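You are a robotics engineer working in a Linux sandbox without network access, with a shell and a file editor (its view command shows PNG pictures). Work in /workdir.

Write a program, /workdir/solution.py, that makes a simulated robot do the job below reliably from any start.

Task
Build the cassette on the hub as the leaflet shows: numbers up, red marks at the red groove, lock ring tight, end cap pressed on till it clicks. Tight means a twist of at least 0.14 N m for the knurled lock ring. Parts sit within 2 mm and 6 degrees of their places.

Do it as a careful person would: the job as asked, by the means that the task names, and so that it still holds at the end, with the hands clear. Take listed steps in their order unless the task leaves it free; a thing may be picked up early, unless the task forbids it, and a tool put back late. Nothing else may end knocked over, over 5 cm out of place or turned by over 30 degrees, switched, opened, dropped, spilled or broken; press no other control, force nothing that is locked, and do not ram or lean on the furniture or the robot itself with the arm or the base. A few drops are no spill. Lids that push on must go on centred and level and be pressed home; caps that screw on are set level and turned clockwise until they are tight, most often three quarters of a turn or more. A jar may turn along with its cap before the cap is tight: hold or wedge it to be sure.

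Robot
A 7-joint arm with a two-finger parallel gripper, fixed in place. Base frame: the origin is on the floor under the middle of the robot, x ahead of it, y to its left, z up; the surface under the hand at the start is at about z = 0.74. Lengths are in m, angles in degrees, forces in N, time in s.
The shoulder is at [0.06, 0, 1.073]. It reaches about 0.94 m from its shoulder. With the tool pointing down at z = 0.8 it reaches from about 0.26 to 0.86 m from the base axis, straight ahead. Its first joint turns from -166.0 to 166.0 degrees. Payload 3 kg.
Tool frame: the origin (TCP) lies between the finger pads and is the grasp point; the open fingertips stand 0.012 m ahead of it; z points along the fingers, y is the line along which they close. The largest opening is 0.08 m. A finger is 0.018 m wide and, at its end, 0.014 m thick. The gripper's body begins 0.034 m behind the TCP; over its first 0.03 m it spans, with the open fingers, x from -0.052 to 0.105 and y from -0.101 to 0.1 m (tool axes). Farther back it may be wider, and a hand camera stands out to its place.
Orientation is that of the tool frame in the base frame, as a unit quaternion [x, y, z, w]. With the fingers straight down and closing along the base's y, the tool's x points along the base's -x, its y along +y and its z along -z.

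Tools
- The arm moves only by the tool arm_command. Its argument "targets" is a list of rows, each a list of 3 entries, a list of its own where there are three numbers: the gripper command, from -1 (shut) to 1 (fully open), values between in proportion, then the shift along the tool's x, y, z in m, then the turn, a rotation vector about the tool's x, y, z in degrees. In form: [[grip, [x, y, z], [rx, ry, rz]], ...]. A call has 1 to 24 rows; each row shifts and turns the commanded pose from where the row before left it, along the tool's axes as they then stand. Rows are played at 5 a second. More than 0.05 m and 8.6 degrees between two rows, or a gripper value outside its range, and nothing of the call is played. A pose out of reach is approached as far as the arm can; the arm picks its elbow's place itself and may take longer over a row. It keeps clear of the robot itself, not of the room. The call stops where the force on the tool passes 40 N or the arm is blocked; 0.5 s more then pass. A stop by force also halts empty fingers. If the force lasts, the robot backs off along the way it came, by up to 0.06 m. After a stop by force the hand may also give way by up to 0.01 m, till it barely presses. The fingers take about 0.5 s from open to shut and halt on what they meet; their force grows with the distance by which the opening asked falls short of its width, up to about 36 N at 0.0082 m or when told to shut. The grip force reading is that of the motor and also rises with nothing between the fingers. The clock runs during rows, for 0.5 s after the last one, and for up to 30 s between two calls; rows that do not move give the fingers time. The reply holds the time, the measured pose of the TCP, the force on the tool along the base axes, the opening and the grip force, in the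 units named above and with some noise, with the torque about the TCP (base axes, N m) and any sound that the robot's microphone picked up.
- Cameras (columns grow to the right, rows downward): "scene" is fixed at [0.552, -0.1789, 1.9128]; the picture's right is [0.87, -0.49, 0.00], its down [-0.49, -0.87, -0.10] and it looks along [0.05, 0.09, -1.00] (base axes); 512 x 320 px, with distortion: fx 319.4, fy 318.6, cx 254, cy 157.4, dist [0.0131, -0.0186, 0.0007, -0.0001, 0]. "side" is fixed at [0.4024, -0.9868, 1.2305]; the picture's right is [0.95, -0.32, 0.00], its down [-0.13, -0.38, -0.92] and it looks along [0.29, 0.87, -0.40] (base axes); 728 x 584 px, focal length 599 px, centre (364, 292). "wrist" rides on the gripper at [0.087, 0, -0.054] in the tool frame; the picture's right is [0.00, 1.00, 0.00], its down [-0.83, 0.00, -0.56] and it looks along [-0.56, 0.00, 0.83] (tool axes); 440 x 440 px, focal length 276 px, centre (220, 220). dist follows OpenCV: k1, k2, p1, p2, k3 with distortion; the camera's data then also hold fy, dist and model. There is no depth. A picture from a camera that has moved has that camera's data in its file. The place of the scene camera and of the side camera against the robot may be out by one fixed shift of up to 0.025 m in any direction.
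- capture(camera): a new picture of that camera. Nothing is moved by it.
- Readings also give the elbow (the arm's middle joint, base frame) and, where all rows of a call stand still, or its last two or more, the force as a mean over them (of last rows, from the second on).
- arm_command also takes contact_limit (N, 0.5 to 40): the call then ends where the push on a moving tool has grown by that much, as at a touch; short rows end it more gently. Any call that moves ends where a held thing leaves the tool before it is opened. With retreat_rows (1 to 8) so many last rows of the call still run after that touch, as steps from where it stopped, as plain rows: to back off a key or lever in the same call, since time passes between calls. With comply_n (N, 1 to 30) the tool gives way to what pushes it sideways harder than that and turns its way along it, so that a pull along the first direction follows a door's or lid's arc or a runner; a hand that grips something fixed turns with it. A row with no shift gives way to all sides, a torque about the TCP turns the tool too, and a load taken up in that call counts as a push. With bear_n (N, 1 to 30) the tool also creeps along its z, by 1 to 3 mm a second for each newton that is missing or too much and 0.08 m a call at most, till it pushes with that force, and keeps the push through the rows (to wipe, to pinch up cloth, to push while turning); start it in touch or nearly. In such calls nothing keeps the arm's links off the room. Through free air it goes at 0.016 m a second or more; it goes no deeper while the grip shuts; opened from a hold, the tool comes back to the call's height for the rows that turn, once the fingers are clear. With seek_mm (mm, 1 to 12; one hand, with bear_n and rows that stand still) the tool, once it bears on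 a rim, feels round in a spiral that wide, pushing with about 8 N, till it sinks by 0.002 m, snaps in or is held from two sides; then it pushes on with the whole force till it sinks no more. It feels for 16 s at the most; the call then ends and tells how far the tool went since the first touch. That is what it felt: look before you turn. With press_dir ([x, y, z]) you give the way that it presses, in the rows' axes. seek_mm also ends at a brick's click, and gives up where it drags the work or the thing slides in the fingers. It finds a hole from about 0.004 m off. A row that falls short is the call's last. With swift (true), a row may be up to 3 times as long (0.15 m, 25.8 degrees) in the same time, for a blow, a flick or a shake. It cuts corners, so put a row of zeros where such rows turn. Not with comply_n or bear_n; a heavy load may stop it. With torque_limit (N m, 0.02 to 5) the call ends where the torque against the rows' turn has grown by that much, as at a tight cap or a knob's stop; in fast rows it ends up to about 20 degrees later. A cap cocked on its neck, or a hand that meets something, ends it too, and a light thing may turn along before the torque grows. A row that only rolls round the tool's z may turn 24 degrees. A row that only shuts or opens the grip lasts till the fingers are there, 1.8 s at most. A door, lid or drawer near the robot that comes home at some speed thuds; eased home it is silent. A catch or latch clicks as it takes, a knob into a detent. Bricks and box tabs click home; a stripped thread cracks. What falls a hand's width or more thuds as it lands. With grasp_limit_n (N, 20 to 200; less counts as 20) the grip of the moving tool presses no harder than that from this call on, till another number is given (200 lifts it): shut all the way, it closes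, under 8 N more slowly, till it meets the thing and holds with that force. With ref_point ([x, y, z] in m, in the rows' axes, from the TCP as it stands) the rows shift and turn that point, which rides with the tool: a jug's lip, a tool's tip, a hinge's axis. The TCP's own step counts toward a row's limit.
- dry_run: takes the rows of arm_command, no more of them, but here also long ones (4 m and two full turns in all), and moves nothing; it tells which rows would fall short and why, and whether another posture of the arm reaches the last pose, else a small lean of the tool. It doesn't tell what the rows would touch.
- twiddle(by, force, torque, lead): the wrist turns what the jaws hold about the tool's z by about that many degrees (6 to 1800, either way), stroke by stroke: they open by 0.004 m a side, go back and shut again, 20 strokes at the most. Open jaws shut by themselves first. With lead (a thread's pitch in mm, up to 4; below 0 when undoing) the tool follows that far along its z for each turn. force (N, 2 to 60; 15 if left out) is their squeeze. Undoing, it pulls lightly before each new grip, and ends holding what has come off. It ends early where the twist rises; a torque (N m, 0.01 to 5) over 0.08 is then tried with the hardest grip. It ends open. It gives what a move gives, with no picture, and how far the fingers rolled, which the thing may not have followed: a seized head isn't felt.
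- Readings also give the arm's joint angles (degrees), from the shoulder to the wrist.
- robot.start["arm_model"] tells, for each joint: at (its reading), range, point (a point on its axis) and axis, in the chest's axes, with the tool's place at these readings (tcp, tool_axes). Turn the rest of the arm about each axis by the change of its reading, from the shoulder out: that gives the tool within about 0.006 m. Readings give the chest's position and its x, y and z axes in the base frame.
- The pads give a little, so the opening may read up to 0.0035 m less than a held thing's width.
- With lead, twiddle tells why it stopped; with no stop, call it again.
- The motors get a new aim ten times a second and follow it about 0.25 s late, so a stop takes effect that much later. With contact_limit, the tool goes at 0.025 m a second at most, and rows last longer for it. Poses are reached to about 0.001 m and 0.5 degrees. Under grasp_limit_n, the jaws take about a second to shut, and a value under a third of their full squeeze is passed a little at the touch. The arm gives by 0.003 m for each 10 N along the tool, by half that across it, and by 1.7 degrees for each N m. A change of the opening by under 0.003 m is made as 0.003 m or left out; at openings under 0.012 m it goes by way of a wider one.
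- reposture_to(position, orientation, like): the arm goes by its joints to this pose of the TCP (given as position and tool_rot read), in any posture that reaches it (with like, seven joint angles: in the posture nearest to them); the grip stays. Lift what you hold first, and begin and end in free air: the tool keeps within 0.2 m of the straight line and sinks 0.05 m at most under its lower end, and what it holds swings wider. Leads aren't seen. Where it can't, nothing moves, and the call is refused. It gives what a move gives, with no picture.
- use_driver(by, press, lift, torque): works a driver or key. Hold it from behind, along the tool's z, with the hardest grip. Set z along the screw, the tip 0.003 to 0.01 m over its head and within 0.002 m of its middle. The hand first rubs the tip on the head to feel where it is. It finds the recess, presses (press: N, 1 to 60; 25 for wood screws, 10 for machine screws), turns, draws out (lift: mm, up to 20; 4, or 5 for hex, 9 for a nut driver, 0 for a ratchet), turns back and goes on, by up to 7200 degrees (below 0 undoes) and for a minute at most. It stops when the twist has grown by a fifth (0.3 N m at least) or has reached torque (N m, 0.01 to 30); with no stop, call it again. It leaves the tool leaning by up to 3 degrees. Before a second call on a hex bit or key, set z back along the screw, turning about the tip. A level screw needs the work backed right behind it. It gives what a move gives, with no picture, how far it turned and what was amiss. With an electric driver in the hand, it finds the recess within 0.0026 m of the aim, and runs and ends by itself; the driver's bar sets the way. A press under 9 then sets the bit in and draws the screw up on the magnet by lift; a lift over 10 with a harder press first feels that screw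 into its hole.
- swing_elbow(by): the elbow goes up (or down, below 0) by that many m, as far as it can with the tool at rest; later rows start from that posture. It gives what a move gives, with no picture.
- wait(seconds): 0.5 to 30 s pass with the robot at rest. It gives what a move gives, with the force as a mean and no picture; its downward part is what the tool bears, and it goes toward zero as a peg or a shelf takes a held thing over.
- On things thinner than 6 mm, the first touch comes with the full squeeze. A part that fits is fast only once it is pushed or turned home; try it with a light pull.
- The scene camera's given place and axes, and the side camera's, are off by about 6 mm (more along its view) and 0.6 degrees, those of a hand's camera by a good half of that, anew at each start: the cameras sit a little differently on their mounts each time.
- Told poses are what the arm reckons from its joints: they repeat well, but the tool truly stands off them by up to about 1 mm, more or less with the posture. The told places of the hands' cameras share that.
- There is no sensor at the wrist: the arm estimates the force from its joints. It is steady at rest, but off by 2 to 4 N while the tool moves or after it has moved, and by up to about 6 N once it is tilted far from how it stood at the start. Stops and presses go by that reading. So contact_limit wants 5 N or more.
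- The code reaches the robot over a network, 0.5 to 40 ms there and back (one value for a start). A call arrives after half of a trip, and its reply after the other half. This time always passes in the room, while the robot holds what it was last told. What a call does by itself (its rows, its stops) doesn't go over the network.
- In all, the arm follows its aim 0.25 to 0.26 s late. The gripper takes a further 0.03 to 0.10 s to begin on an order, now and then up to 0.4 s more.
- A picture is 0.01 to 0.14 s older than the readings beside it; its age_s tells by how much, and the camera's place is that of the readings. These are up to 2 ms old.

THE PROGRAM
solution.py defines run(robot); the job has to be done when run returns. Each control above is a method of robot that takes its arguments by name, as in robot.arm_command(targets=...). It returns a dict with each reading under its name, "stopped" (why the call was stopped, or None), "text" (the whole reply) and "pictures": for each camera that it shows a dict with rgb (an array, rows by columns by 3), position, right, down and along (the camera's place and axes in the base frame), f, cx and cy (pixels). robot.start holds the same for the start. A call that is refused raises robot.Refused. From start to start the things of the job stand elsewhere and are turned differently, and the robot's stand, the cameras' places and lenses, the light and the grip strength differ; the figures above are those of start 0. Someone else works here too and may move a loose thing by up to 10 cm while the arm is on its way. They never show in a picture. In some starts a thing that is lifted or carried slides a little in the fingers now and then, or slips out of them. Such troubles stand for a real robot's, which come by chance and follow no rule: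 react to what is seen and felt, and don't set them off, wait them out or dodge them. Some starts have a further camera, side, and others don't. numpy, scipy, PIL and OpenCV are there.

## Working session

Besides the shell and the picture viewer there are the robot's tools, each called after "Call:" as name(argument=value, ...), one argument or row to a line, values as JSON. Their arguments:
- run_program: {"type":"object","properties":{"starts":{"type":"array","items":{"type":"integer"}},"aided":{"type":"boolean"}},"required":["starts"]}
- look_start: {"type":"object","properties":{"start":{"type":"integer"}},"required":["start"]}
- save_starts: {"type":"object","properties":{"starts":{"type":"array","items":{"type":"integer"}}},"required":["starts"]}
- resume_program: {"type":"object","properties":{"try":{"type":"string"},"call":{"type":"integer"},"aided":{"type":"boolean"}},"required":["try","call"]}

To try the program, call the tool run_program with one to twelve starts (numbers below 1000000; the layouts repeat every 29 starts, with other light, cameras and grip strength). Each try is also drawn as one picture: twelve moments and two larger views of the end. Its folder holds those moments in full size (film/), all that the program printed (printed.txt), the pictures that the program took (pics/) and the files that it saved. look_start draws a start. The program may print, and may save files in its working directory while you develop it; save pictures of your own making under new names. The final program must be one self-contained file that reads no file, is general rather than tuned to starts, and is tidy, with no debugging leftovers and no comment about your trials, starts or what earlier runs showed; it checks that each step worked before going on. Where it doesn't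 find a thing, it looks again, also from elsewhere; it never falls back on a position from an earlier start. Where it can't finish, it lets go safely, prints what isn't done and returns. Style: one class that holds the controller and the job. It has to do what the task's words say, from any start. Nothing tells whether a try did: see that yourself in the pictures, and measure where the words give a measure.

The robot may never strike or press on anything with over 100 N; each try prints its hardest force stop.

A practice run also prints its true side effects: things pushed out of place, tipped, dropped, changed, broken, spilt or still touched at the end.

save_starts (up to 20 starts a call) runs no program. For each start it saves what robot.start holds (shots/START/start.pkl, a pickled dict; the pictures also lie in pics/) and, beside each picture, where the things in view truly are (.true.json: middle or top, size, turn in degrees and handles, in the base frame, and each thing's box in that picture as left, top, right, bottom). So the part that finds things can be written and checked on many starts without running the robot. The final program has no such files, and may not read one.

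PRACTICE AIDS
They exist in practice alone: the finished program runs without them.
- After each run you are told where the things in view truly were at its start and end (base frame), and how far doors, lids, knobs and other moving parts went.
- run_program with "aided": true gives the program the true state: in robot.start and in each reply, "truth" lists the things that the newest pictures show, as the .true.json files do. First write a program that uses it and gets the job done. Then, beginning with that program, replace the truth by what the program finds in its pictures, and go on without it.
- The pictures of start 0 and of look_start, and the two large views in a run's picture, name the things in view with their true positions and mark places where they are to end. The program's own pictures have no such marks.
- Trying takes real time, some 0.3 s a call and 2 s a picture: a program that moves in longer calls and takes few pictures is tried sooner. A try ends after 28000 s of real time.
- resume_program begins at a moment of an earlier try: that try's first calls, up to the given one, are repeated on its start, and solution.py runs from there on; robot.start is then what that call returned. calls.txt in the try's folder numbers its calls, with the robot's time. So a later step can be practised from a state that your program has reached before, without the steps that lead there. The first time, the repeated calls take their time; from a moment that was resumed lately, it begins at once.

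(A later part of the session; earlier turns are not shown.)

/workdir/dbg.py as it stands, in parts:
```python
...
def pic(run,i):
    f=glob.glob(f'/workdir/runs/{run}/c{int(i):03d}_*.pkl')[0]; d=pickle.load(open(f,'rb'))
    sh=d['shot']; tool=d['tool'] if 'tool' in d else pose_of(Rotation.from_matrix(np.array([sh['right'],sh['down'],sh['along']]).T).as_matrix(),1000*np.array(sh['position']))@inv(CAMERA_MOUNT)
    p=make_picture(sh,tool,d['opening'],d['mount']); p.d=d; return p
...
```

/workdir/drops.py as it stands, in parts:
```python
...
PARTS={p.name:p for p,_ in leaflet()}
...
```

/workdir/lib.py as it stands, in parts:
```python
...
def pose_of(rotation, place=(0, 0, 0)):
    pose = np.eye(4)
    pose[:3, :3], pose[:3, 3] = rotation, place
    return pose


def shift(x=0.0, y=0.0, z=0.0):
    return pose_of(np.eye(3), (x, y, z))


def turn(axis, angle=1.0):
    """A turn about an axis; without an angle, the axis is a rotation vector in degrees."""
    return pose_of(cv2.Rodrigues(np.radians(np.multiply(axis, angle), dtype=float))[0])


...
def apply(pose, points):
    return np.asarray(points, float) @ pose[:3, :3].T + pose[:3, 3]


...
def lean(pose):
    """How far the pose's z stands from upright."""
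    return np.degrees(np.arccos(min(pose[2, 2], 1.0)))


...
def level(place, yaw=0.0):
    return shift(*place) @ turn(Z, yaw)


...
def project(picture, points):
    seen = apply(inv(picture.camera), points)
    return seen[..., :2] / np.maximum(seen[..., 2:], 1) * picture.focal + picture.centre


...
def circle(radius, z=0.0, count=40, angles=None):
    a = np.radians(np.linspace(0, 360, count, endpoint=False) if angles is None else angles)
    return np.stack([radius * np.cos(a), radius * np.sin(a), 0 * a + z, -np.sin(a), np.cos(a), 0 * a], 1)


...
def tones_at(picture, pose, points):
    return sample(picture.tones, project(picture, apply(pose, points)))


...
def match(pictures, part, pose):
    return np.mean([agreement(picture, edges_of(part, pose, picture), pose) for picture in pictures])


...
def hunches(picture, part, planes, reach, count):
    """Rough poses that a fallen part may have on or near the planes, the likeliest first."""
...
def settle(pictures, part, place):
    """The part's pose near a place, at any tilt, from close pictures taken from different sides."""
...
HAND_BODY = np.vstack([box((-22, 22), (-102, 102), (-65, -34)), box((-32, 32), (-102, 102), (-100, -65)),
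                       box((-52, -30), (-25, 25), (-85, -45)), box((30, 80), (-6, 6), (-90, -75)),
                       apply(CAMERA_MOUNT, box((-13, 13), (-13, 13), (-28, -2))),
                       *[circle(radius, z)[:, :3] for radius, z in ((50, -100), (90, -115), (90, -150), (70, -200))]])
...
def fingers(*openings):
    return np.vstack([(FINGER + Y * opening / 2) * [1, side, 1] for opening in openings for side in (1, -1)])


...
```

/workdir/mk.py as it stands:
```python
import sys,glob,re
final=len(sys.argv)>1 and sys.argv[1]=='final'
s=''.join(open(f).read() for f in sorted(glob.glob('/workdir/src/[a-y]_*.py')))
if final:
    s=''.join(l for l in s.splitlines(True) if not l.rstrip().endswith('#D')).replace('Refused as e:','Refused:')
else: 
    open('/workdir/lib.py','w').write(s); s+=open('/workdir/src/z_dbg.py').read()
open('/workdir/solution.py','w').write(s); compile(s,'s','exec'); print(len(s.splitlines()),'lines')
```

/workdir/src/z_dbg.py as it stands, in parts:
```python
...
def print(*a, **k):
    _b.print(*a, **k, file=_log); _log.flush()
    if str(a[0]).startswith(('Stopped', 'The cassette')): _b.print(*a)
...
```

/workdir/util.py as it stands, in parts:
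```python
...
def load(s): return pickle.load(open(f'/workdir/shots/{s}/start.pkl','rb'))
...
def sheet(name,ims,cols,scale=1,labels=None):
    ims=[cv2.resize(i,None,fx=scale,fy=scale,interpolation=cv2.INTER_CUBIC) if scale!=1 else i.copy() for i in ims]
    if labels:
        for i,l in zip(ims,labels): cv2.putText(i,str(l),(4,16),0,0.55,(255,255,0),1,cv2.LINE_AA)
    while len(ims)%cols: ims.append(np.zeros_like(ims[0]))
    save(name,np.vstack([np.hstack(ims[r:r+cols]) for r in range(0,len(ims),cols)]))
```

```bash
cd /workdir; cat src/d_parts.py src/e_find.py src/f_arm.py src/z_dbg.py
```

```text
# ---------------------------------------------------------------- the parts

TABLE = 740.0           # nominal heights; every one is measured again before it is used
BOARD = TABLE + 10
ON_PEG = TABLE + 26
HUB_RIM = TABLE + 149.5
LOW_CORNER = np.array([-9.0, 0, 12])  # of a fingertip, when the hand leans


def leaning_grips(angles, reach, depth, pitch=30):
    """Tool poses in a part's frame that dip only the fingertips' corners under its top face.

    Held so, a part can be set on the hub with the fingers clear of the stack, and the camera looks down its bore.
    """
    return [turn(Z, a) @ shift(reach, 0, -depth) @ hand(0, pitch) @ shift(*-LOW_CORNER) for a in angles]


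def shallow_grips(angles, reach, thickness=1.8):
    """Grips for a part that lies on something: the fingertips go down to what it lies on."""
    return [grip for pitch in (30, 43) for grip in leaning_grips(angles, reach, thickness + 0.7, pitch)]


def side_grips(depth, pitches):
    """Tool poses in a round part's frame with the pads' ends on both sides of it."""
    return [shift(z=-depth) @ hand(a, pitch) @ shift(z=-8.5) for pitch in pitches for a in range(0, 360, 15)]


def make_part(name, radius, rim, **traits):
    """width: what the jaws read when they hold it; opening, squeeze: what is asked of them before and then."""
    usual = dict(outline=rim, tube=None, teeth=0, round=False, count=1, thickness=1.8, lies_at=ON_PEG, pinched=False,
                 band=radius - 2, colour=lambda band, beside: True, least=0.45, slack=1.5, slide=None)
    part = Record(name=name, radius=radius, rim=rim, **{**usual, **traits})
    part.squeeze = traits.get('squeeze', max(part.width - 7, 0))
    return part


def sprocket(teeth, **traits):
    tip = 6.35 / np.sin(np.pi / teeth) + 2.1
    rim = teeth_outline(teeth, tip)
    outline = np.vstack([rim, windows_outline(21.9, tip - 11.8, 3.8)]) if teeth >= 18 else rim
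    return make_part(f'{teeth}T sprocket', tip, rim, outline=outline, teeth=teeth, **traits)


def by_spoke(reach, depth=3.5, pitch=30):
    spokes = range(0, 360, 60)
    return dict(grips=leaning_grips(spokes, reach, depth, pitch), pinched=True, squeeze=0,
                second_grips=shallow_grips(spokes, reach) if depth > 2.5 else [])


def by_rim(angles, reach, depth, thickness=1.8):
    return dict(grips=leaning_grips(angles, reach, depth), second_grips=shallow_grips(angles, 1, thickness))


def round_part(name, outer, inner, height, **traits):
    return make_part(name, outer, np.vstack([circle(outer), circle(inner)]), round=True, tube=(outer, inner, height),
                     band=(outer + inner) / 2, least=0.55, **{'thickness': height, **traits})


GUARD = make_part('spoke guard', 70.5, circle(70.5, 0, 60), width=10.6, opening=19, **by_spoke(40),
                  outline=np.vstack([circle(70.5, 0, 60), windows_outline(28.3, 51.3, 6.2)]))
SHIM = round_part('gold shim', 21.4, 17.6, 1.8, width=41.8, opening=52, **by_rim(range(0, 360, 20), 3, 5.5),
                  colour=lambda band, beside: yellowness(band) > 0.14 and redness(band) < 0.25)
SPACER = round_part('spacer', 21.45, 17.6, 2.25, width=41.2, opening=52, count=7,
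                    **by_rim(range(0, 360, 20), 3, 5.5, 2.25),
                    colour=lambda band, beside: band.mean() < 0.75 * beside and np.ptp(band) < 0.28 * band.mean())
SPROCKETS = [sprocket(32, width=6, opening=13, **by_spoke(29.5)), sprocket(29, width=6, opening=13, **by_spoke(29.5)),
             sprocket(26, width=6, opening=13, **by_spoke(29.5)), sprocket(23, width=6, opening=13, **by_spoke(28.8)),
             sprocket(20, width=6, opening=10, **by_spoke(23, 2, 40), slack=0.6, slide=(1, 0, -0.6)),
             sprocket(18, width=73.6, opening=80, **by_rim(range(15, 360, 30), 5, 9)),
             sprocket(16, width=66.2, opening=78, **by_rim(range(10, 360, 20), 4, 7)),
             sprocket(14, width=58.1, opening=70, **by_rim(range(10, 360, 20), 3, 6)),
             sprocket(12, width=50.4, opening=62, **by_rim(range(10, 360, 20), 2.5, 5, 3), thickness=4.1,
                      lies_at=ON_PEG + 2.3)]
LOCK_RING = round_part('lock ring', 19.7, 10.95, 7.3, width=37.1, opening=50, thickness=13.6, lies_at=TABLE + 13.6,
                       grips=side_grips(3.5, [0]), second_grips=side_grips(3.5, [-10, -20, 15, 30, 42]),
                       colour=lambda band, beside: blueness(band) > 0.12)
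END_CAP = round_part('end cap', 10, 7.4, 20.5, width=19.2, opening=34, lies_at=TABLE + 20.5,
                     grips=side_grips(6.5, [0]), second_grips=side_grips(5, [-10, -20, 15, 30, 42]),
                     colour=lambda band, beside: redness(band) > 0.18)
HUB = make_part('hub', 16.2, np.vstack([circle(16.15), circle(14.65), circle(9.05)]), round=True, count=8, width=0)


def leaflet():
    """The parts in their order, each with the height of its top face over the hub's rim."""
    steps, top = [(GUARD, -38.8), (SHIM, -35.8)], -35.8
    stack = [part for each in SPROCKETS[:-2] for part in (each, SPACER)] + SPROCKETS[-2:]
    for part in stack:
        top += part.thickness
        steps.append((part, top))
    return steps + [(LOCK_RING, 9.3), (END_CAP, 23.2)]


# ---------------------------------------------------------------- finding things

def calibrate(pictures):
    """The camera's true mount, from where the fingers show in pictures with different openings."""
    views = [(Record(**{**vars(p), 'camera': CAMERA_MOUNT, 'free': np.pad(p.free[6:-6, 6:-6] | 1, 6)}),
              fingers_outline(p.opening)) for p in pictures]
    tries = CAMERA_MOUNT @ np.concatenate([around(shift(z=z), 10, 0.8) for z in range(-20, 21, 2)]) @ inv(CAMERA_MOUNT)
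    scores = np.mean([agreements(picture, outline, tries) for picture, outline in views], 0)
    fingers = fit(views, tries[scores.argmax()], (5, 5, 5, 0.1, 0.1, 0.1))
    return inv(fingers) @ CAMERA_MOUNT, np.mean([agreement(*view, fingers) for view in views])


def edges_of(part, pose, picture):
    """The outline that a part shows in a picture."""
    if part.tube is None:
        return part.outline
    return tube_outline(*part.tube, apply(inv(pose), picture.camera[:3, 3]))


def refine(pictures, part, pose, play, windows=(3, 2, 1.5)):
    return fit([(picture, edges_of(part, pose, picture)) for picture in pictures], pose, play, windows)


def match(pictures, part, pose):
    return np.mean([agreement(picture, edges_of(part, pose, picture), pose) for picture in pictures])


def candidates(picture, part, plane, reach, count):
    """(score, pose) where the part's rim matches best on a pose's xy plane, within reach of its origin."""
    scale = max(0.8, (picture.camera - plane)[2, 3] / picture.focal * 0.8)
    steps = np.arange(-reach - part.radius, reach + part.radius, scale)
    grid = np.dstack(np.broadcast_arrays(steps[None], steps[:, None], 0))
    pixels = project(picture, apply(plane, grid))
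    grain = grain_of(sample(picture.tones, pixels)) * in_sight(picture, pixels)[..., None]
    half = int(part.radius / scale) + 2
    yaws = np.arange(8) * 45 / part.teeth if part.teeth else [0]
    scores = []
    for yaw in yaws:
        rim = turned(part.rim, [yaw])
        column, row = (rim[:, :2] / scale + half).round().astype(int).T
        kernel = np.zeros((2 * half + 1, 2 * half + 1, 2), np.float32)
        np.add.at(kernel, (row, column), np.stack([rim[:, 4] ** 2 - rim[:, 3] ** 2, -2 * rim[:, 3] * rim[:, 4]], 1))
        scores.append(sum(cv2.filter2D(grain[..., i], -1, kernel[..., i], borderType=cv2.BORDER_CONSTANT)
                          for i in (0, 1)) / len(rim))
    best = np.max(scores, 0) * (norm(grid, axis=2) < reach)
    peaks = np.argwhere((best == cv2.dilate(best, np.ones((11, 11)))) & (best > 0.12))
    peaks = sorted(map(tuple, peaks), key=lambda peak: -best[peak])[:count]
    return [(best[peak], plane @ level(grid[peak], yaws[np.argmax([score[peak] for score in scores])]))
            for peak in peaks]


def turn_to_mark(picture, part, pose):
    """Among the turns that map the rim onto itself, the one that also fits the spokes and the red mark."""
    angles = np.arange(part.teeth) * 360 / part.teeth if part.teeth else np.arange(0, 60, 1.5)
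    poses = np.array([pose @ turn(Z, angle) for angle in angles])
    scores = agreement(picture, part.outline, poses)
    if part.teeth:
        spot = [[r, y, 0] for r in (19.3, 20.3) for y in (-0.5, 0.5)]
        scores += 3 * np.array([redness(tones_at(picture, each, spot)).mean() for each in poses])
    return poses[scores.argmax()]


def has_colour(picture, part, pose, shown=slice(None)):
    if part is HUB:
        return np.mean(blueness(tones_at(picture, pose, circle(42, TABLE + 8 - HUB_RIM)[:, :3])) > 0.04) > 0.45
    band, inside, outside = (np.median(tones_at(picture, pose, circle(radius)[shown, :3]), 0)
                             for radius in (part.band, part.band - 7, part.radius + 4))
    return part.colour(band, max(inside.mean(), outside.mean(), 0.78 * picture.white))


def find(picture, part, plane, reach):
    """Every sighting of the part lying on a pose's xy plane, within reach of its origin; the best first."""
    found = []
    for _, pose in candidates(picture, part, plane, reach, part.count * 2 + 4):
        pose = fit([(picture, part.rim)], pose, (3, 3, 1, 0.01, 0.01, 3), (2, 1.5))
        if not part.round:
            pose = turn_to_mark(picture, part, pose)
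        pose = refine([picture], part, pose, (2, 2, 1, 0.01, 0.01, 2), (1.5,))
        score = match([picture], part, pose)
        if score > part.least and has_colour(picture, part, pose):
            found.append(Record(part=part, pose=pose, score=score, picture=picture))
    return sorted(found, key=lambda seen: -seen.score)


def tilted(part, place):
    """Planes through a place at the tilts that a fallen part may have; closer together for a large part."""
    step = min(9, 330 / part.radius)
    return [shift(*place) @ turn((i, j, 0), step) for i in range(-4, 5) for j in range(-4, 5) if i * i + j * j < 18]


def hunches(picture, part, planes, reach, count):
    """Rough poses that a fallen part may have on or near the planes, the likeliest first."""
    poses, pixels = [], []
    found = [each for plane in planes for each in candidates(picture, part, plane, reach, count)]
    for score, pose in sorted(found, key=lambda each: -each[0]):
        pixel = project(picture, pose[:3, 3])
        if score > (0.36 if part.round else 0.3) and all(norm(pixel - other) > 7 for other in pixels):
            poses.append(fit([(picture, part.rim)], pose, (3, 3, 5, 8, 8, 3)))
            pixels.append(pixel)
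    return poses[:count]


def settle(pictures, part, place):
    """The part's pose near a place, at any tilt, from close pictures taken from different sides."""
    poses, play = [], (3, 3, 4, 8, 8, 3)
    for picture in pictures:
        ray = (place - picture.camera[:3, 3]) / (place - picture.camera[:3, 3])[2]
        found = [each for z in (-7, 7) for plane in tilted(part, place + ray * z)
                 for each in candidates(picture, part, plane, 14, 1)]
        for _, pose in sorted(found, key=lambda each: -each[0])[:4]:
            pose = fit([(picture, part.rim)], pose, play, (4, 3, 2))
            pose = refine([picture], part, pose if part.round else turn_to_mark(picture, part, pose), play)
            poses.append(refine(pictures, part, pose, play, (5, 4, 3, 2, 1.5)))
    return max(poses, key=lambda pose: match(pictures, part, pose), default=level(place))


def sort_out(sightings, apart=22):
    """Gives each place to the part that matches it best, the best first."""
    kept = []
    for seen in sorted(sightings, key=lambda seen: -seen.score - 0.3 * (not seen.part.round)):
        if all(norm(seen.pose[:2, 3] - other.pose[:2, 3]) > apart for other in kept):
            kept.append(seen)
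    return kept


def hub_in(picture, hub, part=None, reach=1.8):
    """The hub as this picture places it: the arm's own errors differ a little from posture to posture."""
    hub = best_pose(picture, hub_outline(picture, hub, part), around(hub, reach, 0.3))
    return fit([(picture, hub_outline(picture, hub, part))], hub, (2, 2, 0.05, 0.01, 0.01, 0.01), (1.5, 1, 1))


def shows_seated(picture, part, hub, top):
    """Whether the part shows level and centred on the hub, at the height of its seat."""
    seat = (hub_in(picture, hub) if top < 0 else hub) @ shift(z=top)
    eye, outline = apply(inv(seat), picture.camera[:3, 3]), edges_of(part, seat, picture)
    shown = slice(None)
    if top < 0 and part.round:
        shown = past_body(circle(part.band), eye, -top)
        if shown.sum() < 16:
            return False
        outline = outline[past_body(outline, eye, -top) & (norm(outline[:, :2], axis=1) > part.band)]
    tries = [around(seat @ turn(Z, angle), 1.2, 0.3) for angle in (range(0, 60, 2) if part is GUARD else [0])]
    pose = fit([(picture, outline)], best_pose(picture, outline, tries), (1.5, 1.5, 1 if part.round else 4, 0.5, 0.5, 2))
    off, score = (inv(seat) @ pose)[:3, 3], agreement(picture, outline, pose)
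    print('    seat', off.round(1), turn_vector(inv(seat) @ pose).round(1), 'sc %.2f' % score, has_colour(picture, part, pose, shown))  #D
    return score > 0.42 and abs(off).max() < 1.9 and has_colour(picture, part, pose, shown)


def groove_angle(picture, hub):
    """The heading of the red groove on the side of the splined body that faces the camera, and how red it is."""
    angles = heading(picture.camera[:3, 3] - hub[:3, 3]) + np.arange(-70, 70.1, 0.5)
    wall = np.array([circle(16.3, z, angles=angles)[:, :3] for z in np.arange(-30, -4)]) + hub[:3, 3]
    red = np.median(redness(sample(picture.tones, project(picture, wall))), 0)
    groove = (red > (red.max() + np.median(red)) / 2) & (abs(angles - angles[red.argmax()]) < 30)
    return angles[groove].mean(), red.max() - np.median(red)


def hue_of(tones):
    return tones / (tones.mean(-1, keepdims=True) + 1e-3)


def bare(picture, points, table_hue):
    """Which of the points show as bare table."""
    pixels = project(picture, points)
    return (norm(hue_of(sample(picture.tones, pixels)) - table_hue, axis=-1) < 0.11) & in_sight(picture, pixels)


# ---------------------------------------------------------------- the arm's reach and the hand's bulk

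def box(xs, ys, zs):
    axes = [np.linspace(low, high, int((high - low) / 14) + 2) for low, high in (xs, ys, zs)]
    return np.stack(np.meshgrid(*axes), -1).reshape(-1, 3)


HAND_BODY = np.vstack([box((-22, 22), (-102, 102), (-65, -34)), box((-32, 32), (-102, 102), (-100, -65)),
                       box((-52, -30), (-25, 25), (-85, -45)), box((30, 80), (-6, 6), (-90, -75)),
                       apply(CAMERA_MOUNT, box((-13, 13), (-13, 13), (-28, -2))),
                       *[circle(radius, z)[:, :3] for radius, z in ((50, -100), (90, -115), (90, -150), (70, -200))]])
FINGER = np.vstack([box((-9, 9), (0, 14), (-5, 12)), FINGER_BLOCKS[1]])
HUB_BULK = [(36, -115), (28, -40), (16.4, 0), (9.7, 2.6), (7.5, 15)]  # cylinders: radius, and top over the rim


def fingers(*openings):
    return np.vstack([(FINGER + Y * opening / 2) * [1, side, 1] for opening in openings for side in (1, -1)])


def clearance(points, obstacles):
    """The least gap between points and upright cylinders, which are given as rows of x, y, radius and top."""
    beside = norm(points[:, None, :2] - obstacles[:, :2], axis=2) - obstacles[:, 2]
    return np.maximum(beside, points[:, 2:] - obstacles[:, 3]).min()


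def forward(arm, joints):
    """The tool's pose at these joint angles, and its Jacobian (metres and radians)."""
    pose, axes, points = np.eye(4), [], []
    for axis, point, change in zip(arm.axes, arm.points, joints - arm.at):
        axes.append(pose[:3, :3] @ axis)
        points.append(apply(pose, point))
        joint = turn(axis, change)
        joint[:3, 3] = point - joint[:3, :3] @ point
        pose = pose @ joint
    tool = pose @ arm.tool
    return tool, np.vstack([np.cross(axes, (tool[:3, 3] - points) / 1000).T, np.transpose(axes)])


def posture(arm, tool):
    """(strain, joint angles) of the easiest elbow-up posture for a tool pose; the strain is infinite out of reach."""
    azimuth = heading(tool[:3, 3] - arm.points[0])
    roll = azimuth - heading(-tool[:3, 0])
    low, high = arm.range.T
    best = np.inf, None
    for twist, bend in ((0, 50), (0, -20), (70, 25), (-70, 25)):
        joints = np.array([azimuth, 30, 0, 105, twist, bend, roll - 0.8 * twist])
        for _ in range(30):
            now, jacobian = forward(arm, joints)
            error = np.r_[(tool - now)[:3, 3] / 1000, np.radians(turn_vector(tool @ inv(now)))]
            if norm(error) < 3e-4:
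                break
            jacobian[:, 2] = 0
            step = np.degrees(jacobian.T @ np.linalg.solve(jacobian @ jacobian.T + 1e-4 * np.eye(6), error))
            joints = joints + step * min(1, 20 / abs(step).max())
        else:
            continue
        joints = wrap(joints - (low + high) / 2) + (low + high) / 2
        room = np.minimum(joints - low, high - joints)
        room[3] = min(room[3], joints[3] - 25)
        strain = (np.maximum(0, 1 - np.r_[room / 30, abs(joints[5]) / 25]) ** 2).sum() + 0.2 * (joints[4] / 90) ** 2
        if room.min() > 3 and strain < best[0]:
            best = strain, joints
    return best


import pickle as _pk, sys as _sys, builtins as _b
_log = open('log.txt', 'w')
def print(*a, **k):
    _b.print(*a, **k, file=_log); _log.flush()
    if str(a[0]).startswith(('Stopped', 'The cassette')): _b.print(*a)
np.set_printoptions(suppress=True, linewidth=200)
_n = [0]
def _shoot(self):
    rep = self.robot.capture(camera='wrist')
    f = _sys._getframe(1)
    while f.f_code.co_name in ('look', 'look_at'): f = f.f_back
    name = 'c%03d_%02d_%s' % (_n[0], self.done, f.f_code.co_name); _n[0] += 1
    _pk.dump(dict(shot=rep['pictures']['wrist'], opening=self.opening, tool=self.tool, mount=self.mount, hub=self.hub, truth=rep.get('truth'), joints=self.reply['joint angles']), open(name + '.pkl', 'wb'))
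    print('      [%s]' % name[:4], end='')
    return rep['pictures']['wrist'], self.tool, self.opening
CassetteBuilder.shoot = _shoot
```

```bash
cd /workdir; cat vw.py ev.py dbg.py drops.py; for s in 15 24; do echo == $s; tail -25 runs/035_start$s/log.txt | cut -c1-220; done
```

```text
import sys
from util import *
def ims(run,ids,crop=(40,420,30,410)):
    out=[];lab=[]
    for i in ids:
        f=glob.glob(f'/workdir/runs/{run}/c{int(i):03d}_*.pkl')[0]; d=pickle.load(open(f,'rb'))
        out.append(d['shot']['rgb'][crop[0]:crop[1],crop[2]:crop[3]]); lab.append(run[:3]+run[9:]+' '+f.split('/')[-1][:-4])
    return out,lab
if __name__=='__main__':
    I=[];L=[]; cols=4; sc=1; crop=(40,420,30,410)
    for a in sys.argv[1:]:
        if a.startswith('cols='): cols=int(a[5:]); continue
        if a.startswith('sc='): sc=float(a[3:]); continue
        if a.startswith('crop='): crop=tuple(map(int,a[5:].split(','))); continue
        run,ids=a.split(':'); i,l=ims(run,ids.split(','),crop); I+=i;L+=l
    sheet('v',I,cols,sc,L)
import re,sys,glob
# one line per part that had trouble
for f in sorted(sum([glob.glob(f'runs/{a}*/log.txt') for a in sys.argv[1].split(',')],[])):
    last=int(sys.argv[2]) if len(sys.argv)>2 else 99
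    blocks=re.split(r'^\* ',open(f).read(),flags=re.M); out=[]
    for b in blocks:
        L=b.splitlines(); ev=[]; trouble=False
        for l in L[1:]:
            c=re.findall(r'\[c(\d+)\]',l); c='c%d '%int(c[-1]) if c else ''; t=re.sub(r'\s*\[c\d+\]','',l).strip(); t=re.sub(r'\s+',' ',t).replace('[ ','[').replace('. ',' ').replace('.]',']')
            if t.startswith('INJECT'): ev.append('INJ'+re.search(r'\[.*?\]',t)[0]); trouble=True
            elif t.startswith('LOST') and not (ev and ev[-1].startswith('INJ')): ev.append('LOST'+re.search(r'\[.*?\]',t)[0]); trouble=True
            elif t.startswith('INSPECT') and trouble: e=c+'I'+t.split('->')[1].replace('lean ','l').replace('sc ','').replace(' True','').replace(' False','!'); ev.append(e)
            elif re.match('NOGRIP|NOTON|PUSH|PUTBACK|BLOCKED|not at|mark d|take f|no post|REFUSED|STAND|FLIP|DRAG',t): ev.append(c+t[:22].replace(' sprocket','')); trouble=True
            elif t.startswith('grip') and trouble: m=re.search(r'#(\d+)/(\d+).*pitch (\d+)',t); ev.append(('deep' if int(m[1])<int(m[2]) else 'shallow')+m[3])
            elif t.startswith('STOP') and not re.search('changed by as much|left the tool|twist at',t): ev.append(t[:60]); trouble=True
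            elif t.startswith('Stopped'): ev.append('== '+t.split('.')[0][:45]); trouble=True
        dd=[]
        for e in ev:
            if not any(re.sub(r'[-\d.]','',e)==re.sub(r'[-\d.]','',x) for x in dd[-4:-2]) or len(dd)<7 or e.startswith('=='): dd.append(e)
        if trouble: out.append(f'{f[5:-8]} {L[0][:16].split()[0]}: '+' | '.join(dd[:14]+[x for x in dd[14:] if x.startswith('==')]))
    print('\n'.join(out[-last:]))
from util import *
from lib import *
np.set_printoptions(precision=2,suppress=True,linewidth=200)
def pic(run,i):
    f=glob.glob(f'/workdir/runs/{run}/c{int(i):03d}_*.pkl')[0]; d=pickle.load(open(f,'rb'))
    sh=d['shot']; tool=d['tool'] if 'tool' in d else pose_of(Rotation.from_matrix(np.array([sh['right'],sh['down'],sh['along']]).T).as_matrix(),1000*np.array(sh['position']))@inv(CAMERA_MOUNT)
    p=make_picture(sh,tool,d['opening'],d['mount']); p.d=d; return p
def draw(p,outline,pose,im=None,k=2,col=(0,255,0)):
    im=cv2.resize(p.d['shot']['rgb'],None,fx=k,fy=k,interpolation=cv2.INTER_CUBIC) if im is None else im
    for u in outline_pixels(p,outline,pose)[1]: cv2.circle(im,tuple((((u+.5)*k-.5)*16).round().astype(int)),16,col,-1,cv2.LINE_AA,4)
    return im
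from dbg import *
PARTS={p.name:p for p,_ in leaflet()}
def samples(pat='034*'):
    out=[]
    for f in sorted(glob.glob(f'runs/{pat}/d[0-9]*.pkl')):
        d=pickle.load(open(f,'rb')); run=f.split('/')[1]; i=int(f[-7:-4]); c=1000*np.array(d['truth']['centre'])
        d.update(run=run,i=i,c=c,part=PARTS[d['name']],tilt=min(d['truth']['tilt'],180-d['truth']['tilt']))
        out.append(Record(**d))
    return out
== 15
    INJECT spacer [681.  42. 972.] [3.  2.8]
    LOST spacer [690.  48. 972.]
    NOTON op 34.7
      [c044]    hunches [(683, 45, 761, 0.86), (724, -178, 742, 0.57)]
      [c045]      [c046]    INSPECT [683.  45. 761.] -> [683.5  45.7 762.9] lean 23 sc 0.86 True
  NOGRIP spacer 0
      [c047]    hunches [(683, 45, 760, 0.87)]
      [c048]      [c049]    INSPECT [683.  45. 760.] -> [683.6  45.6 762.6] lean 22 sc 0.87 True
  NOGRIP spacer 0
      [c050]    hunches [(683, 45, 760, 0.87)]
      [c051]      [c052]    INSPECT [683.  45. 760.] -> [683.5  45.5 762.3] lean 22 sc 0.87 True
  NOGRIP spacer 0
      [c053]    hunches [(682, 45, 760, 0.86)]
      [c054]      [c055]    INSPECT [682.  45. 760.] -> [683.7  45.7 762.2] lean 22 sc 0.86 True
  NOGRIP spacer 0
      [c056]    hunches [(683, 45, 760, 0.87), (729, -178, 741, 0.47)]
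      [c057]      [c058]    INSPECT [683.  45. 760.] -> [683.3  45.5 763.1] lean 23 sc 0.86 True
  NOGRIP spacer 0
      [c059]    hunches [(683, 45, 760, 0.87)]
      [c060]      [c061]    INSPECT [683.  45. 760.] -> [683.6  45.5 762.6] lean 22 sc 0.86 True
  NOGRIP spacer 0
      [c062]    hunches [(683, 45, 761, 0.86), (724, -176, 743, 0.5)]
      [c063]      [c064]    INSPECT [683.  45. 761.] -> [683.5  45.5 762.6] lean 23 sc 0.87 True
  NOGRIP spacer 0
Stopped: the spacer did not go on. Not done: spacer, 29T sprocket, spacer, 26T sprocket, spacer, 23T sprocket, spacer, 20T sprocket, spacer, 18T sprocket, spacer, 16T sprocket, spacer, 14T sprocket, 12T sprocket, lock ri
== 24
    down [0.3 0.1 0. ] F [0.9, 0.7, 1.1]
    op 41.2 36.3
      [c194]    held [-0.  -0.5  0.2] [-0.   0.2  0. ] sc [0.97 0.97] op 41.2
    INJECT spacer [532. 222. 970.] [ 2.5 11.5]
    LOST spacer [539. 257. 970.]
    NOTON op 34.2
      [c195]    hunches []
      [c196]    hunches []
      [c197]    hunches []
      [c198]      [c199]      [c200]  stock [('12T', 565, -341, 0.72), ('14T', 574, 212, 0.72), ('end', 659, -44, 0.85), ('loc', 425, -52, 0.84)]
    hunches []
    hunches [(561, -345, 752, 0.47)]
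      [c201]      [c202]    INSPECT [ 561. -345.  752.] -> [ 580.7 -333.8  733.6] lean 26 sc 0.27 True
    hunches []
      [c203]      [c204]      [c205]      [c206]  stock [('14T', 573, 212, 0.7), ('loc', 424, -53, 0.95), ('12T', 566, -342, 0.57)]
    hunches []
    hunches []
    hunches []
    hunches []
      [c207]      [c208]      [c209]  stock [('14T', 574, 210, 0.75), ('loc', 425, -51, 0.93), ('12T', 567, -341, 0.6)]
    hunches [(429, -40, 752, 0.45)]
      [c210]      [c211]    INSPECT [429. -40. 752.] -> [421.7 -52.  756.1] lean 20 sc 0.39 False
    hunches []
    hunches []
Stopped: the spacer was not found. Not done: spacer, 14T sprocket, 12T sprocket, lock ring, end cap
```

```bash
cd /workdir; python3 vw.py 035_start15:44,45,46 035_start24:195,196,197 cols=3 sc=1.3 crop=0,440,0,440
```

```text
(no output)
```

View /workdir/tmp/v.png

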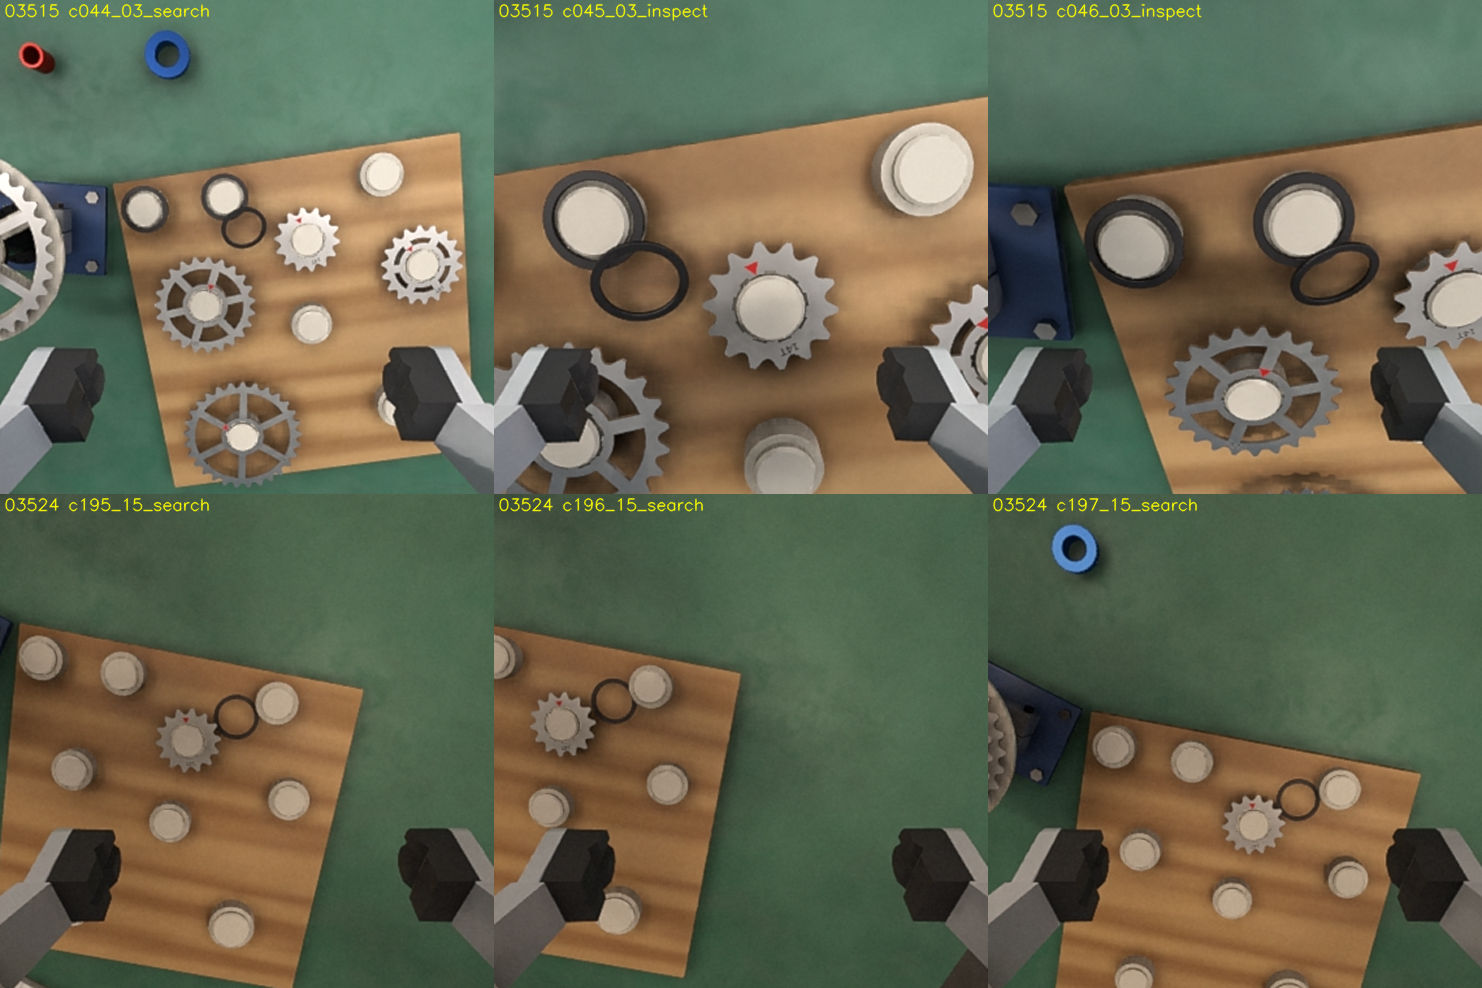

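```bash
cd /workdir; for s in 25 26 28; do echo == $s; tail -7 runs/035_start$s/log.txt | cut -c1-170; done; grep -n "INJECT" -A8 runs/035_start28/log.txt | tail -10 | cut -c1-170; ls runs/035_start25 | tail -12; ls runs/035_start26 | tail -12
```

```text
== 25
      [c149]    hunches [(630, -44, 768, 0.31)]
      [c150]      [c151]    INSPECT [630. -44. 768.] -> [631.  -43.4 771.4] lean 22 sc 0.57 True
  NOGRIP 23T sprocket 0
      [c152]    hunches [(630, -44, 768, 0.3)]
      [c153]      [c154]    INSPECT [630. -44. 768.] -> [631.3 -43.2 770.8] lean 23 sc 0.55 True
  NOGRIP 23T sprocket 0
Stopped: the 23T sprocket did not go on. Not done: 23T sprocket, spacer, 20T sprocket, spacer, 18T sprocket, spacer, 16T sprocket, spacer, 14T sprocket, 12T sprocket, loc
== 26
      [c277]    hunches [(585, -231, 746, 0.54), (598, -156, 887, 0.34)]
      [c278]      [c279]    INSPECT [ 585. -231.  746.] -> [ 585.6 -231.   746.5] lean 8 sc 0.91 True
  NOGRIP 12T sprocket 0
      [c280]    hunches [(585, -231, 746, 0.54), (602, -154, 888, 0.31)]
      [c281]      [c282]    INSPECT [ 585. -231.  746.] -> [ 585.5 -230.9  746.8] lean 7 sc 0.91 True
  NOGRIP 12T sprocket 0
Stopped: the 12T sprocket did not go on. Not done: 12T sprocket, lock ring, end cap
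== 28
    hunches []
    hunches []
      [c062]      [c063]      [c064]  stock [('23T', 681, 142, 0.77), ('14T', 610, 234, 0.75), ('20T', 690, -434, 0.74), ('18T', 627, 345, 0.71), ('spa', 586, -333, 0.95)
    hunches []
    hunches []
    hunches []
Stopped: the 29T sprocket was not found. Not done: 29T sprocket, spacer, 26T sprocket, spacer, 23T sprocket, spacer, 20T sprocket, spacer, 18T sprocket, spacer, 16T sproc
68:    INJECT 29T sprocket [650. -50. 904.] [-0.9  0.3]
69-    LOST 29T sprocket [648. -49. 904.]
70-      [c047]    NOTON op 0.0
71-      [c048]    seat [ 0.4 -0.1 -3.9] [-0.1  0.1  0.7] sc 0.29 True
72-      [c049]    seat [ 0.1 -0.5 -2.8] [-0.5 -0.2 -0.1] sc 0.27 True
73-      [c050]      [c051]    INSPECT [650. -50. 878.] -> [641.6 -49.8 895.3] lean 22 sc 0.27 True
74-      [c052]    hunches []
75-      [c053]    hunches []
76-      [c054]    hunches []
c150_08_inspect.pkl
c151_08_inspect.pkl
c152_08_search.pkl
c153_08_inspect.pkl
c154_08_inspect.pkl
calls.txt
film
film.png
log.txt
pics
printed.txt
solution.py
c278_17_inspect.pkl
c279_17_inspect.pkl
c280_17_search.pkl
c281_17_inspect.pkl
c282_17_inspect.pkl
calls.txt
film
film.png
log.txt
pics
printed.txt
solution.py
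```

```bash
cd /workdir; python3 vw.py 035_start25:152,153,154 035_start26:280,281,282 035_start28:48,50,51 cols=3 sc=1.1 crop=0,440,0,440
```

```text
(no output)
```

View /workdir/tmp/v.png

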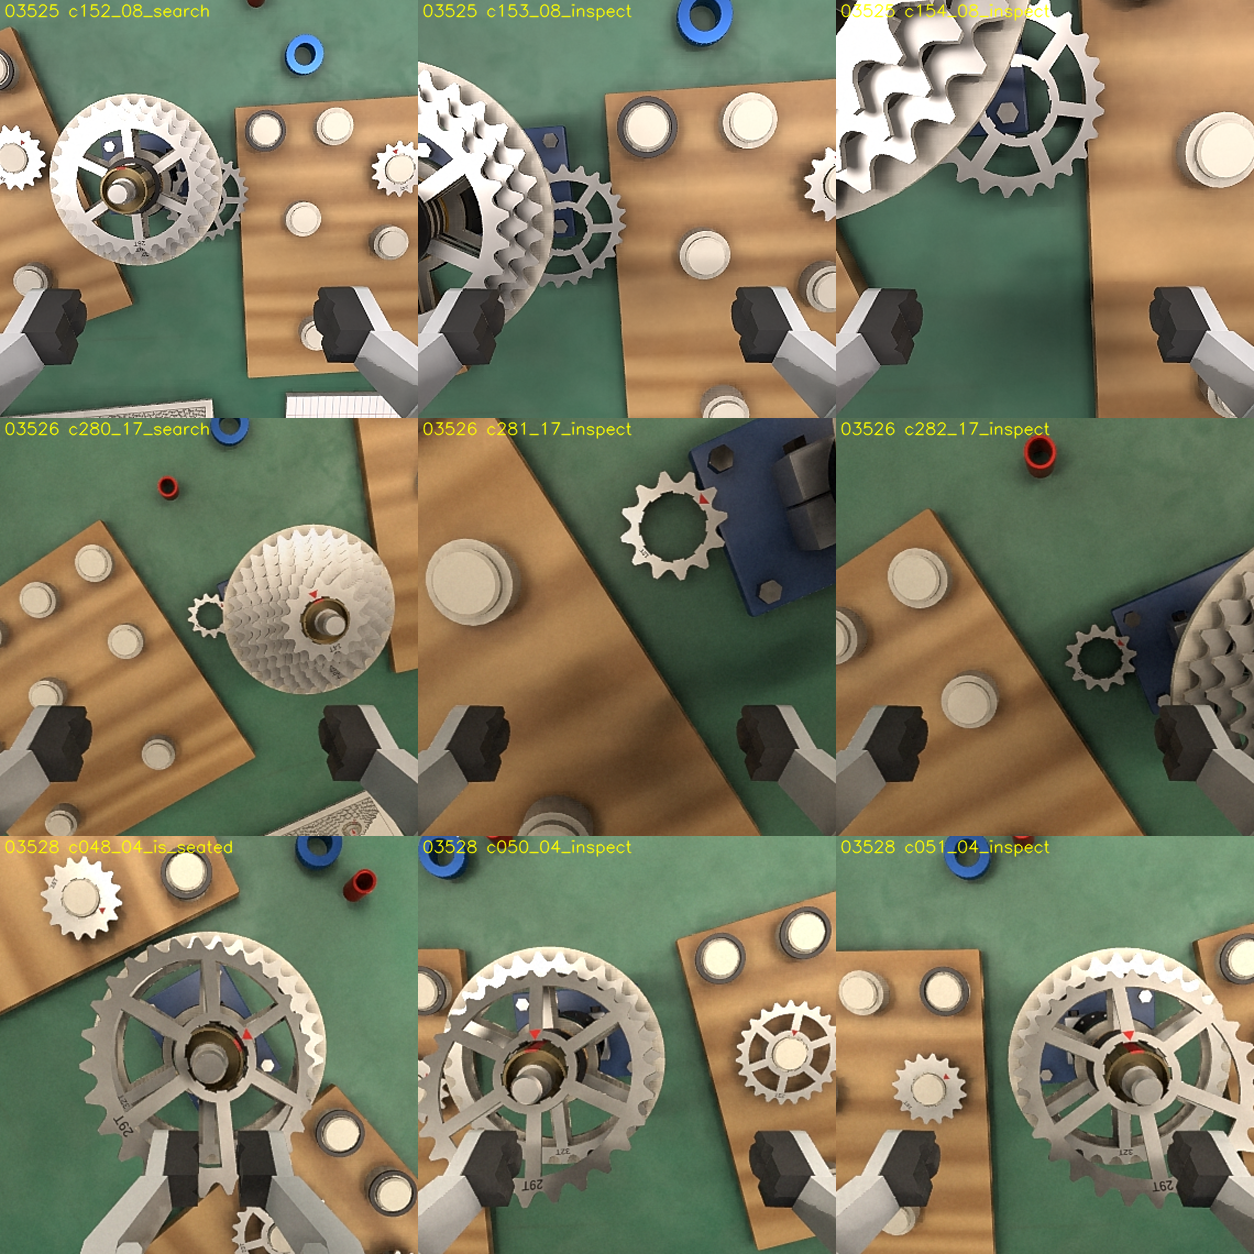

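```bash
cd /workdir; python3 mk.py; cat > t.py <<'E'
from drops import *
import lib,time
P=[pic('035_start28',i) for i in (50,51)]; part=PARTS['29T sprocket']
def tl(part,place):
    step=min(9,330/part.radius); n=int(37/step)
    return [shift(*place) @ turn((i, j, 0), step) for i in range(-n,n+1) for j in range(-n,n+1) if i*i+j*j<n*n+2]
lib.tilted=tl
for z in (891,876,861):
    t=time.time(); p=settle(P,part,np.array([650,-50,z.__float__()])); print(z,p[:3,3],lean(p),match(P,part,p),time.time()-t)
p=pic('035_start24',195); sp=PARTS['spacer']
for i in (195,196,197):
    p=pic('035_start24',i)
    for pose in hunches(p,sp,[level((539,257,752.2))],340,30)[:3]:
        band, inside, outside = (np.median(tones_at(p, pose, circle(radius)[:, :3]), 0) for radius in (sp.band, sp.band - 7, sp.radius + 4))
        print(i,pose[:3,3],match([p],sp,pose),band,inside,outside,p.white,np.ptp(band)/band.mean())
E
python3 t.py
```

```text
1298 lines
891 [645.17 -50.1  887.9 ] 31.325086175402713 0.6883104777238851 36.8899450302124
876 [645.16 -50.1  887.91] 31.308603348374536 0.6881558114390759 30.81310796737671
861 [649.25 -47.31 872.17] 24.808307369501605 0.22894019721387915 30.66293501853943
195 [534.75 241.44 751.98] 0.8507802049807452 [7.44 6.38 5.47] [11.37  9.66  7.72] [10.79  9.14  7.42] 13.11296 0.3065758
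195 [570.45  52.45 754.76] 0.7409896163190891 [11.25 10.51  9.61] [12.4  11.69 10.82] [8.46 7.16 5.66] 13.11296 0.15642253
195 [582.09 326.16 752.79] 0.703102695187418 [12.21 11.25 10.27] [13.38 12.61 11.67] [11.33  9.5   7.61] 13.11296 0.17242932
196 [534.72 241.64 752.4 ] 0.7842644925826651 [6.95 6.02 5.19] [10.65  8.99  7.24] [10.49  8.94  7.22] 12.508345 0.2898616
196 [549.55 122.49 753.02] 0.6486630797071946 [11.75 10.96 10.  ] [12.97 12.22 11.31] [10.63  8.88  7.24] 12.508345 0.16031179
196 [587.84 323.11 746.94] 0.6902125707641483 [11.86 11.   10.03] [12.76 12.04 11.17] [10.26  8.61  6.82] 12.508345 0.1661519
197 [534.43 241.31 752.36] 0.8447918699930614 [7.83 6.71 5.85] [11.97 10.24  8.22] [11.71  9.87  8.03] 13.303962 0.29090858
197 [425.66 -51.52 753.42] 0.6343881601311244 [ 9.23 11.46 13.51] [ 8.82 10.95 12.96] [8.03 8.99 8.01] 13.303962 0.37521365
197 [801.49 185.26 749.6 ] 0.691544742545112 [12.76 11.93 10.96] [13.48 12.69 11.72] [10.97  9.17  7.28] 13.303962 0.15187863
```

```bash
cd /workdir; ls runs | tr '\n' ' '; ls runs/035_start26/film; grep -h "LOST" runs/03[0-3]*/log.txt | head -30
```

```text
003_start0 004_start0 005_start0 006_start0 007_start0 008_start0 009_start0 010_start0 011_start0 011_start1 011_start10 011_start11 011_start2 011_start3 011_start4 011_start5 011_start6 011_start7 011_start8 011_start9 012_start0 013_start0 014_start0 015_start0 016_start0 017_start0 018_start0 019_start0 020_start0 021_start0 022_start0 023_start0 024_start0 024_start3 025_start1 025_start2 025_start3 025_start4 025_start5 025_start6 026_start6 027_start10 027_start11 027_start6 027_start7 027_start8 027_start9 028_start11 028_start7 028_start8 029_start7 030_start7 030_start8 031_start7 031_start8 032_start7 032_start8 033_start11 033_start12 033_start13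 033_start14 033_start15 033_start16 033_start17 033_start18 034_start15 034_start19 034_start20 034_start21 034_start22 034_start23 035_start15 035_start24 035_start25 035_start26 035_start27 035_start28 00_0s.png
01_50s.png
02_99s.png
03_140s.png
04_224s.png
05_310s.png
06_475s.png
07_657s.png
08_812s.png
09_953s.png
10_1175s.png
11_1323s.png
```

```bash
cd /workdir; cat util.py | head -30; cat > t.py <<'E'
from dbg import *
import glob
fs=sorted(glob.glob('shots/*/start.pkl')); I=[]
for f in fs:
    s=pickle.load(open(f,'rb'))
    if 'side' not in s['pictures']: continue
    c=s['pictures']['side']; tool=pose_of(Rotation.from_quat(s['tool_rot']).as_matrix(),1000*np.array(s['position']))
    cam=pose_of(np.array([c['right'],c['down'],c['along']]).T,1000*np.array(c['position']))
    p=Record(camera=cam,focal=c['f'],centre=np.array([c['cx'],c['cy']]))
    u=project(p,apply(tool,np.vstack([HAND_BODY,fingers(80)]))); m=project(p,apply(tool,[0,0,-70])).astype(int)
    print(f,m,c['position'])
    if m[1]<80: continue
    k=4; im=cv2.resize(c['rgb'],None,fx=k,fy=k,interpolation=cv2.INTER_CUBIC); raw=im.copy()
    for q in u: cv2.circle(im,tuple(((q+.5)*k).astype(int)),1,(255,0,0),-1)
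    sl=np.s_[max(0,m[1]-80)*k:(m[1]+70)*k,(m[0]-75)*k:(m[0]+75)*k]
    I+=[raw[sl],im[sl]]
    if len(I)>=6: break
sheet('v',I,2,0.8,['']*len(I))
E
python3 t.py
```

```text
import pickle, json, numpy as np, cv2
def load(s): return pickle.load(open(f'/workdir/shots/{s}/start.pkl','rb'))
def save(name,rgb,scale=1,interp=cv2.INTER_CUBIC):
    if scale!=1: rgb=cv2.resize(rgb,None,fx=scale,fy=scale,interpolation=interp)
    cv2.imwrite(f'/workdir/tmp/{name}.png',rgb[...,::-1] if rgb.ndim==3 else rgb)
np.set_printoptions(precision=4,suppress=True,linewidth=200)
def ray(c,uv):
    uv=np.atleast_2d(np.array(uv,float))
    K=np.array([[c['f'],0,c['cx']],[0,c.get('fy',c['f']),c['cy']],[0,0,1]])
    n=cv2.undistortPoints(uv[:,None],K,np.array(c.get('dist',np.zeros(5)),float))[:,0]
    d=n[:,:1]*c['right']+n[:,1:]*c['down']+c['along']
    return d/np.linalg.norm(d,axis=1,keepdims=True)
def tri(obs):
    A=np.zeros((3,3));b=np.zeros(3)
    for c,uv in obs:
        d=ray(c,uv)[0];M=np.eye(3)-np.outer(d,d);A+=M;b+=M@c['position']
    return np.linalg.solve(A,b)
def onz(c,uv,z):
    d=ray(c,uv); return c['position']+d*((z-c['position'][2])/d[:,2])[:,None]
def proj(c,P):
    P=np.asarray(P,float)-c['position']
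    x=P@c['right'];y=P@c['down'];z=P@c['along']
    x=x/z;y=y/z
    if 'dist' in c:
        k1,k2,p1,p2,k3=c['dist'];r=x*x+y*y;q=1+k1*r+k2*r*r+k3*r**3
        x,y=x*q+2*p1*x*y+p2*(r+2*x*x),y*q+p1*(r+2*y*y)+2*p2*x*y
    return np.stack([c['f']*x+c['cx'],c.get('fy',c['f'])*y+c['cy']],-1)
def ortho(c,xy,z,half,res):
    n=int(round(2*half/res)); g=(np.arange(n)-(n-1)/2)*res
    X,Y=np.meshgrid(g,-g)
shots/0/start.pkl [192  30] [ 0.4  -0.99  1.23]
shots/1/start.pkl [-34  55] [ 0.1  -0.83  1.25]
shots/10/start.pkl [357  33] [-0.09  0.52  1.28]
shots/11/start.pkl [446 179] [0.13 1.   1.45]
shots/12/start.pkl [674 149] [0.56 0.93 1.25]
shots/13/start.pkl [115  94] [ 0.04 -1.3   1.51]Traceback (most recent call last):
  File "/workdir/t.py", line 18, in <module>
    sheet('v',I,2,0.8,['']*len(I))
    ~~~~~^^^^^^^^^^^^^^^^^^^^^^^^^
  File "/workdir/util.py", line 44, in sheet
    save(name,np.vstack([np.hstack(ims[r:r+cols]) for r in range(0,len(ims),cols)]))
              ~~~~~~~~~^^^^^^^^^^^^^^^^^^^^^^^^^^^^^^^^^^^^^^^^^^^^^^^^^^^^^^^^^^^^
    return _nx.concatenate(arrs, 0, dtype=dtype, casting=casting)
           ~~~~~~~~~~~~~~~^^^^^^^^^^^^^^^^^^^^^^^^^^^^^^^^^^^^^^^
ValueError: all the input array dimensions except for the concatenation axis must match exactly, but along dimension 1, the array at index 0 has size 960 and the array at index 1 has size 826
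```

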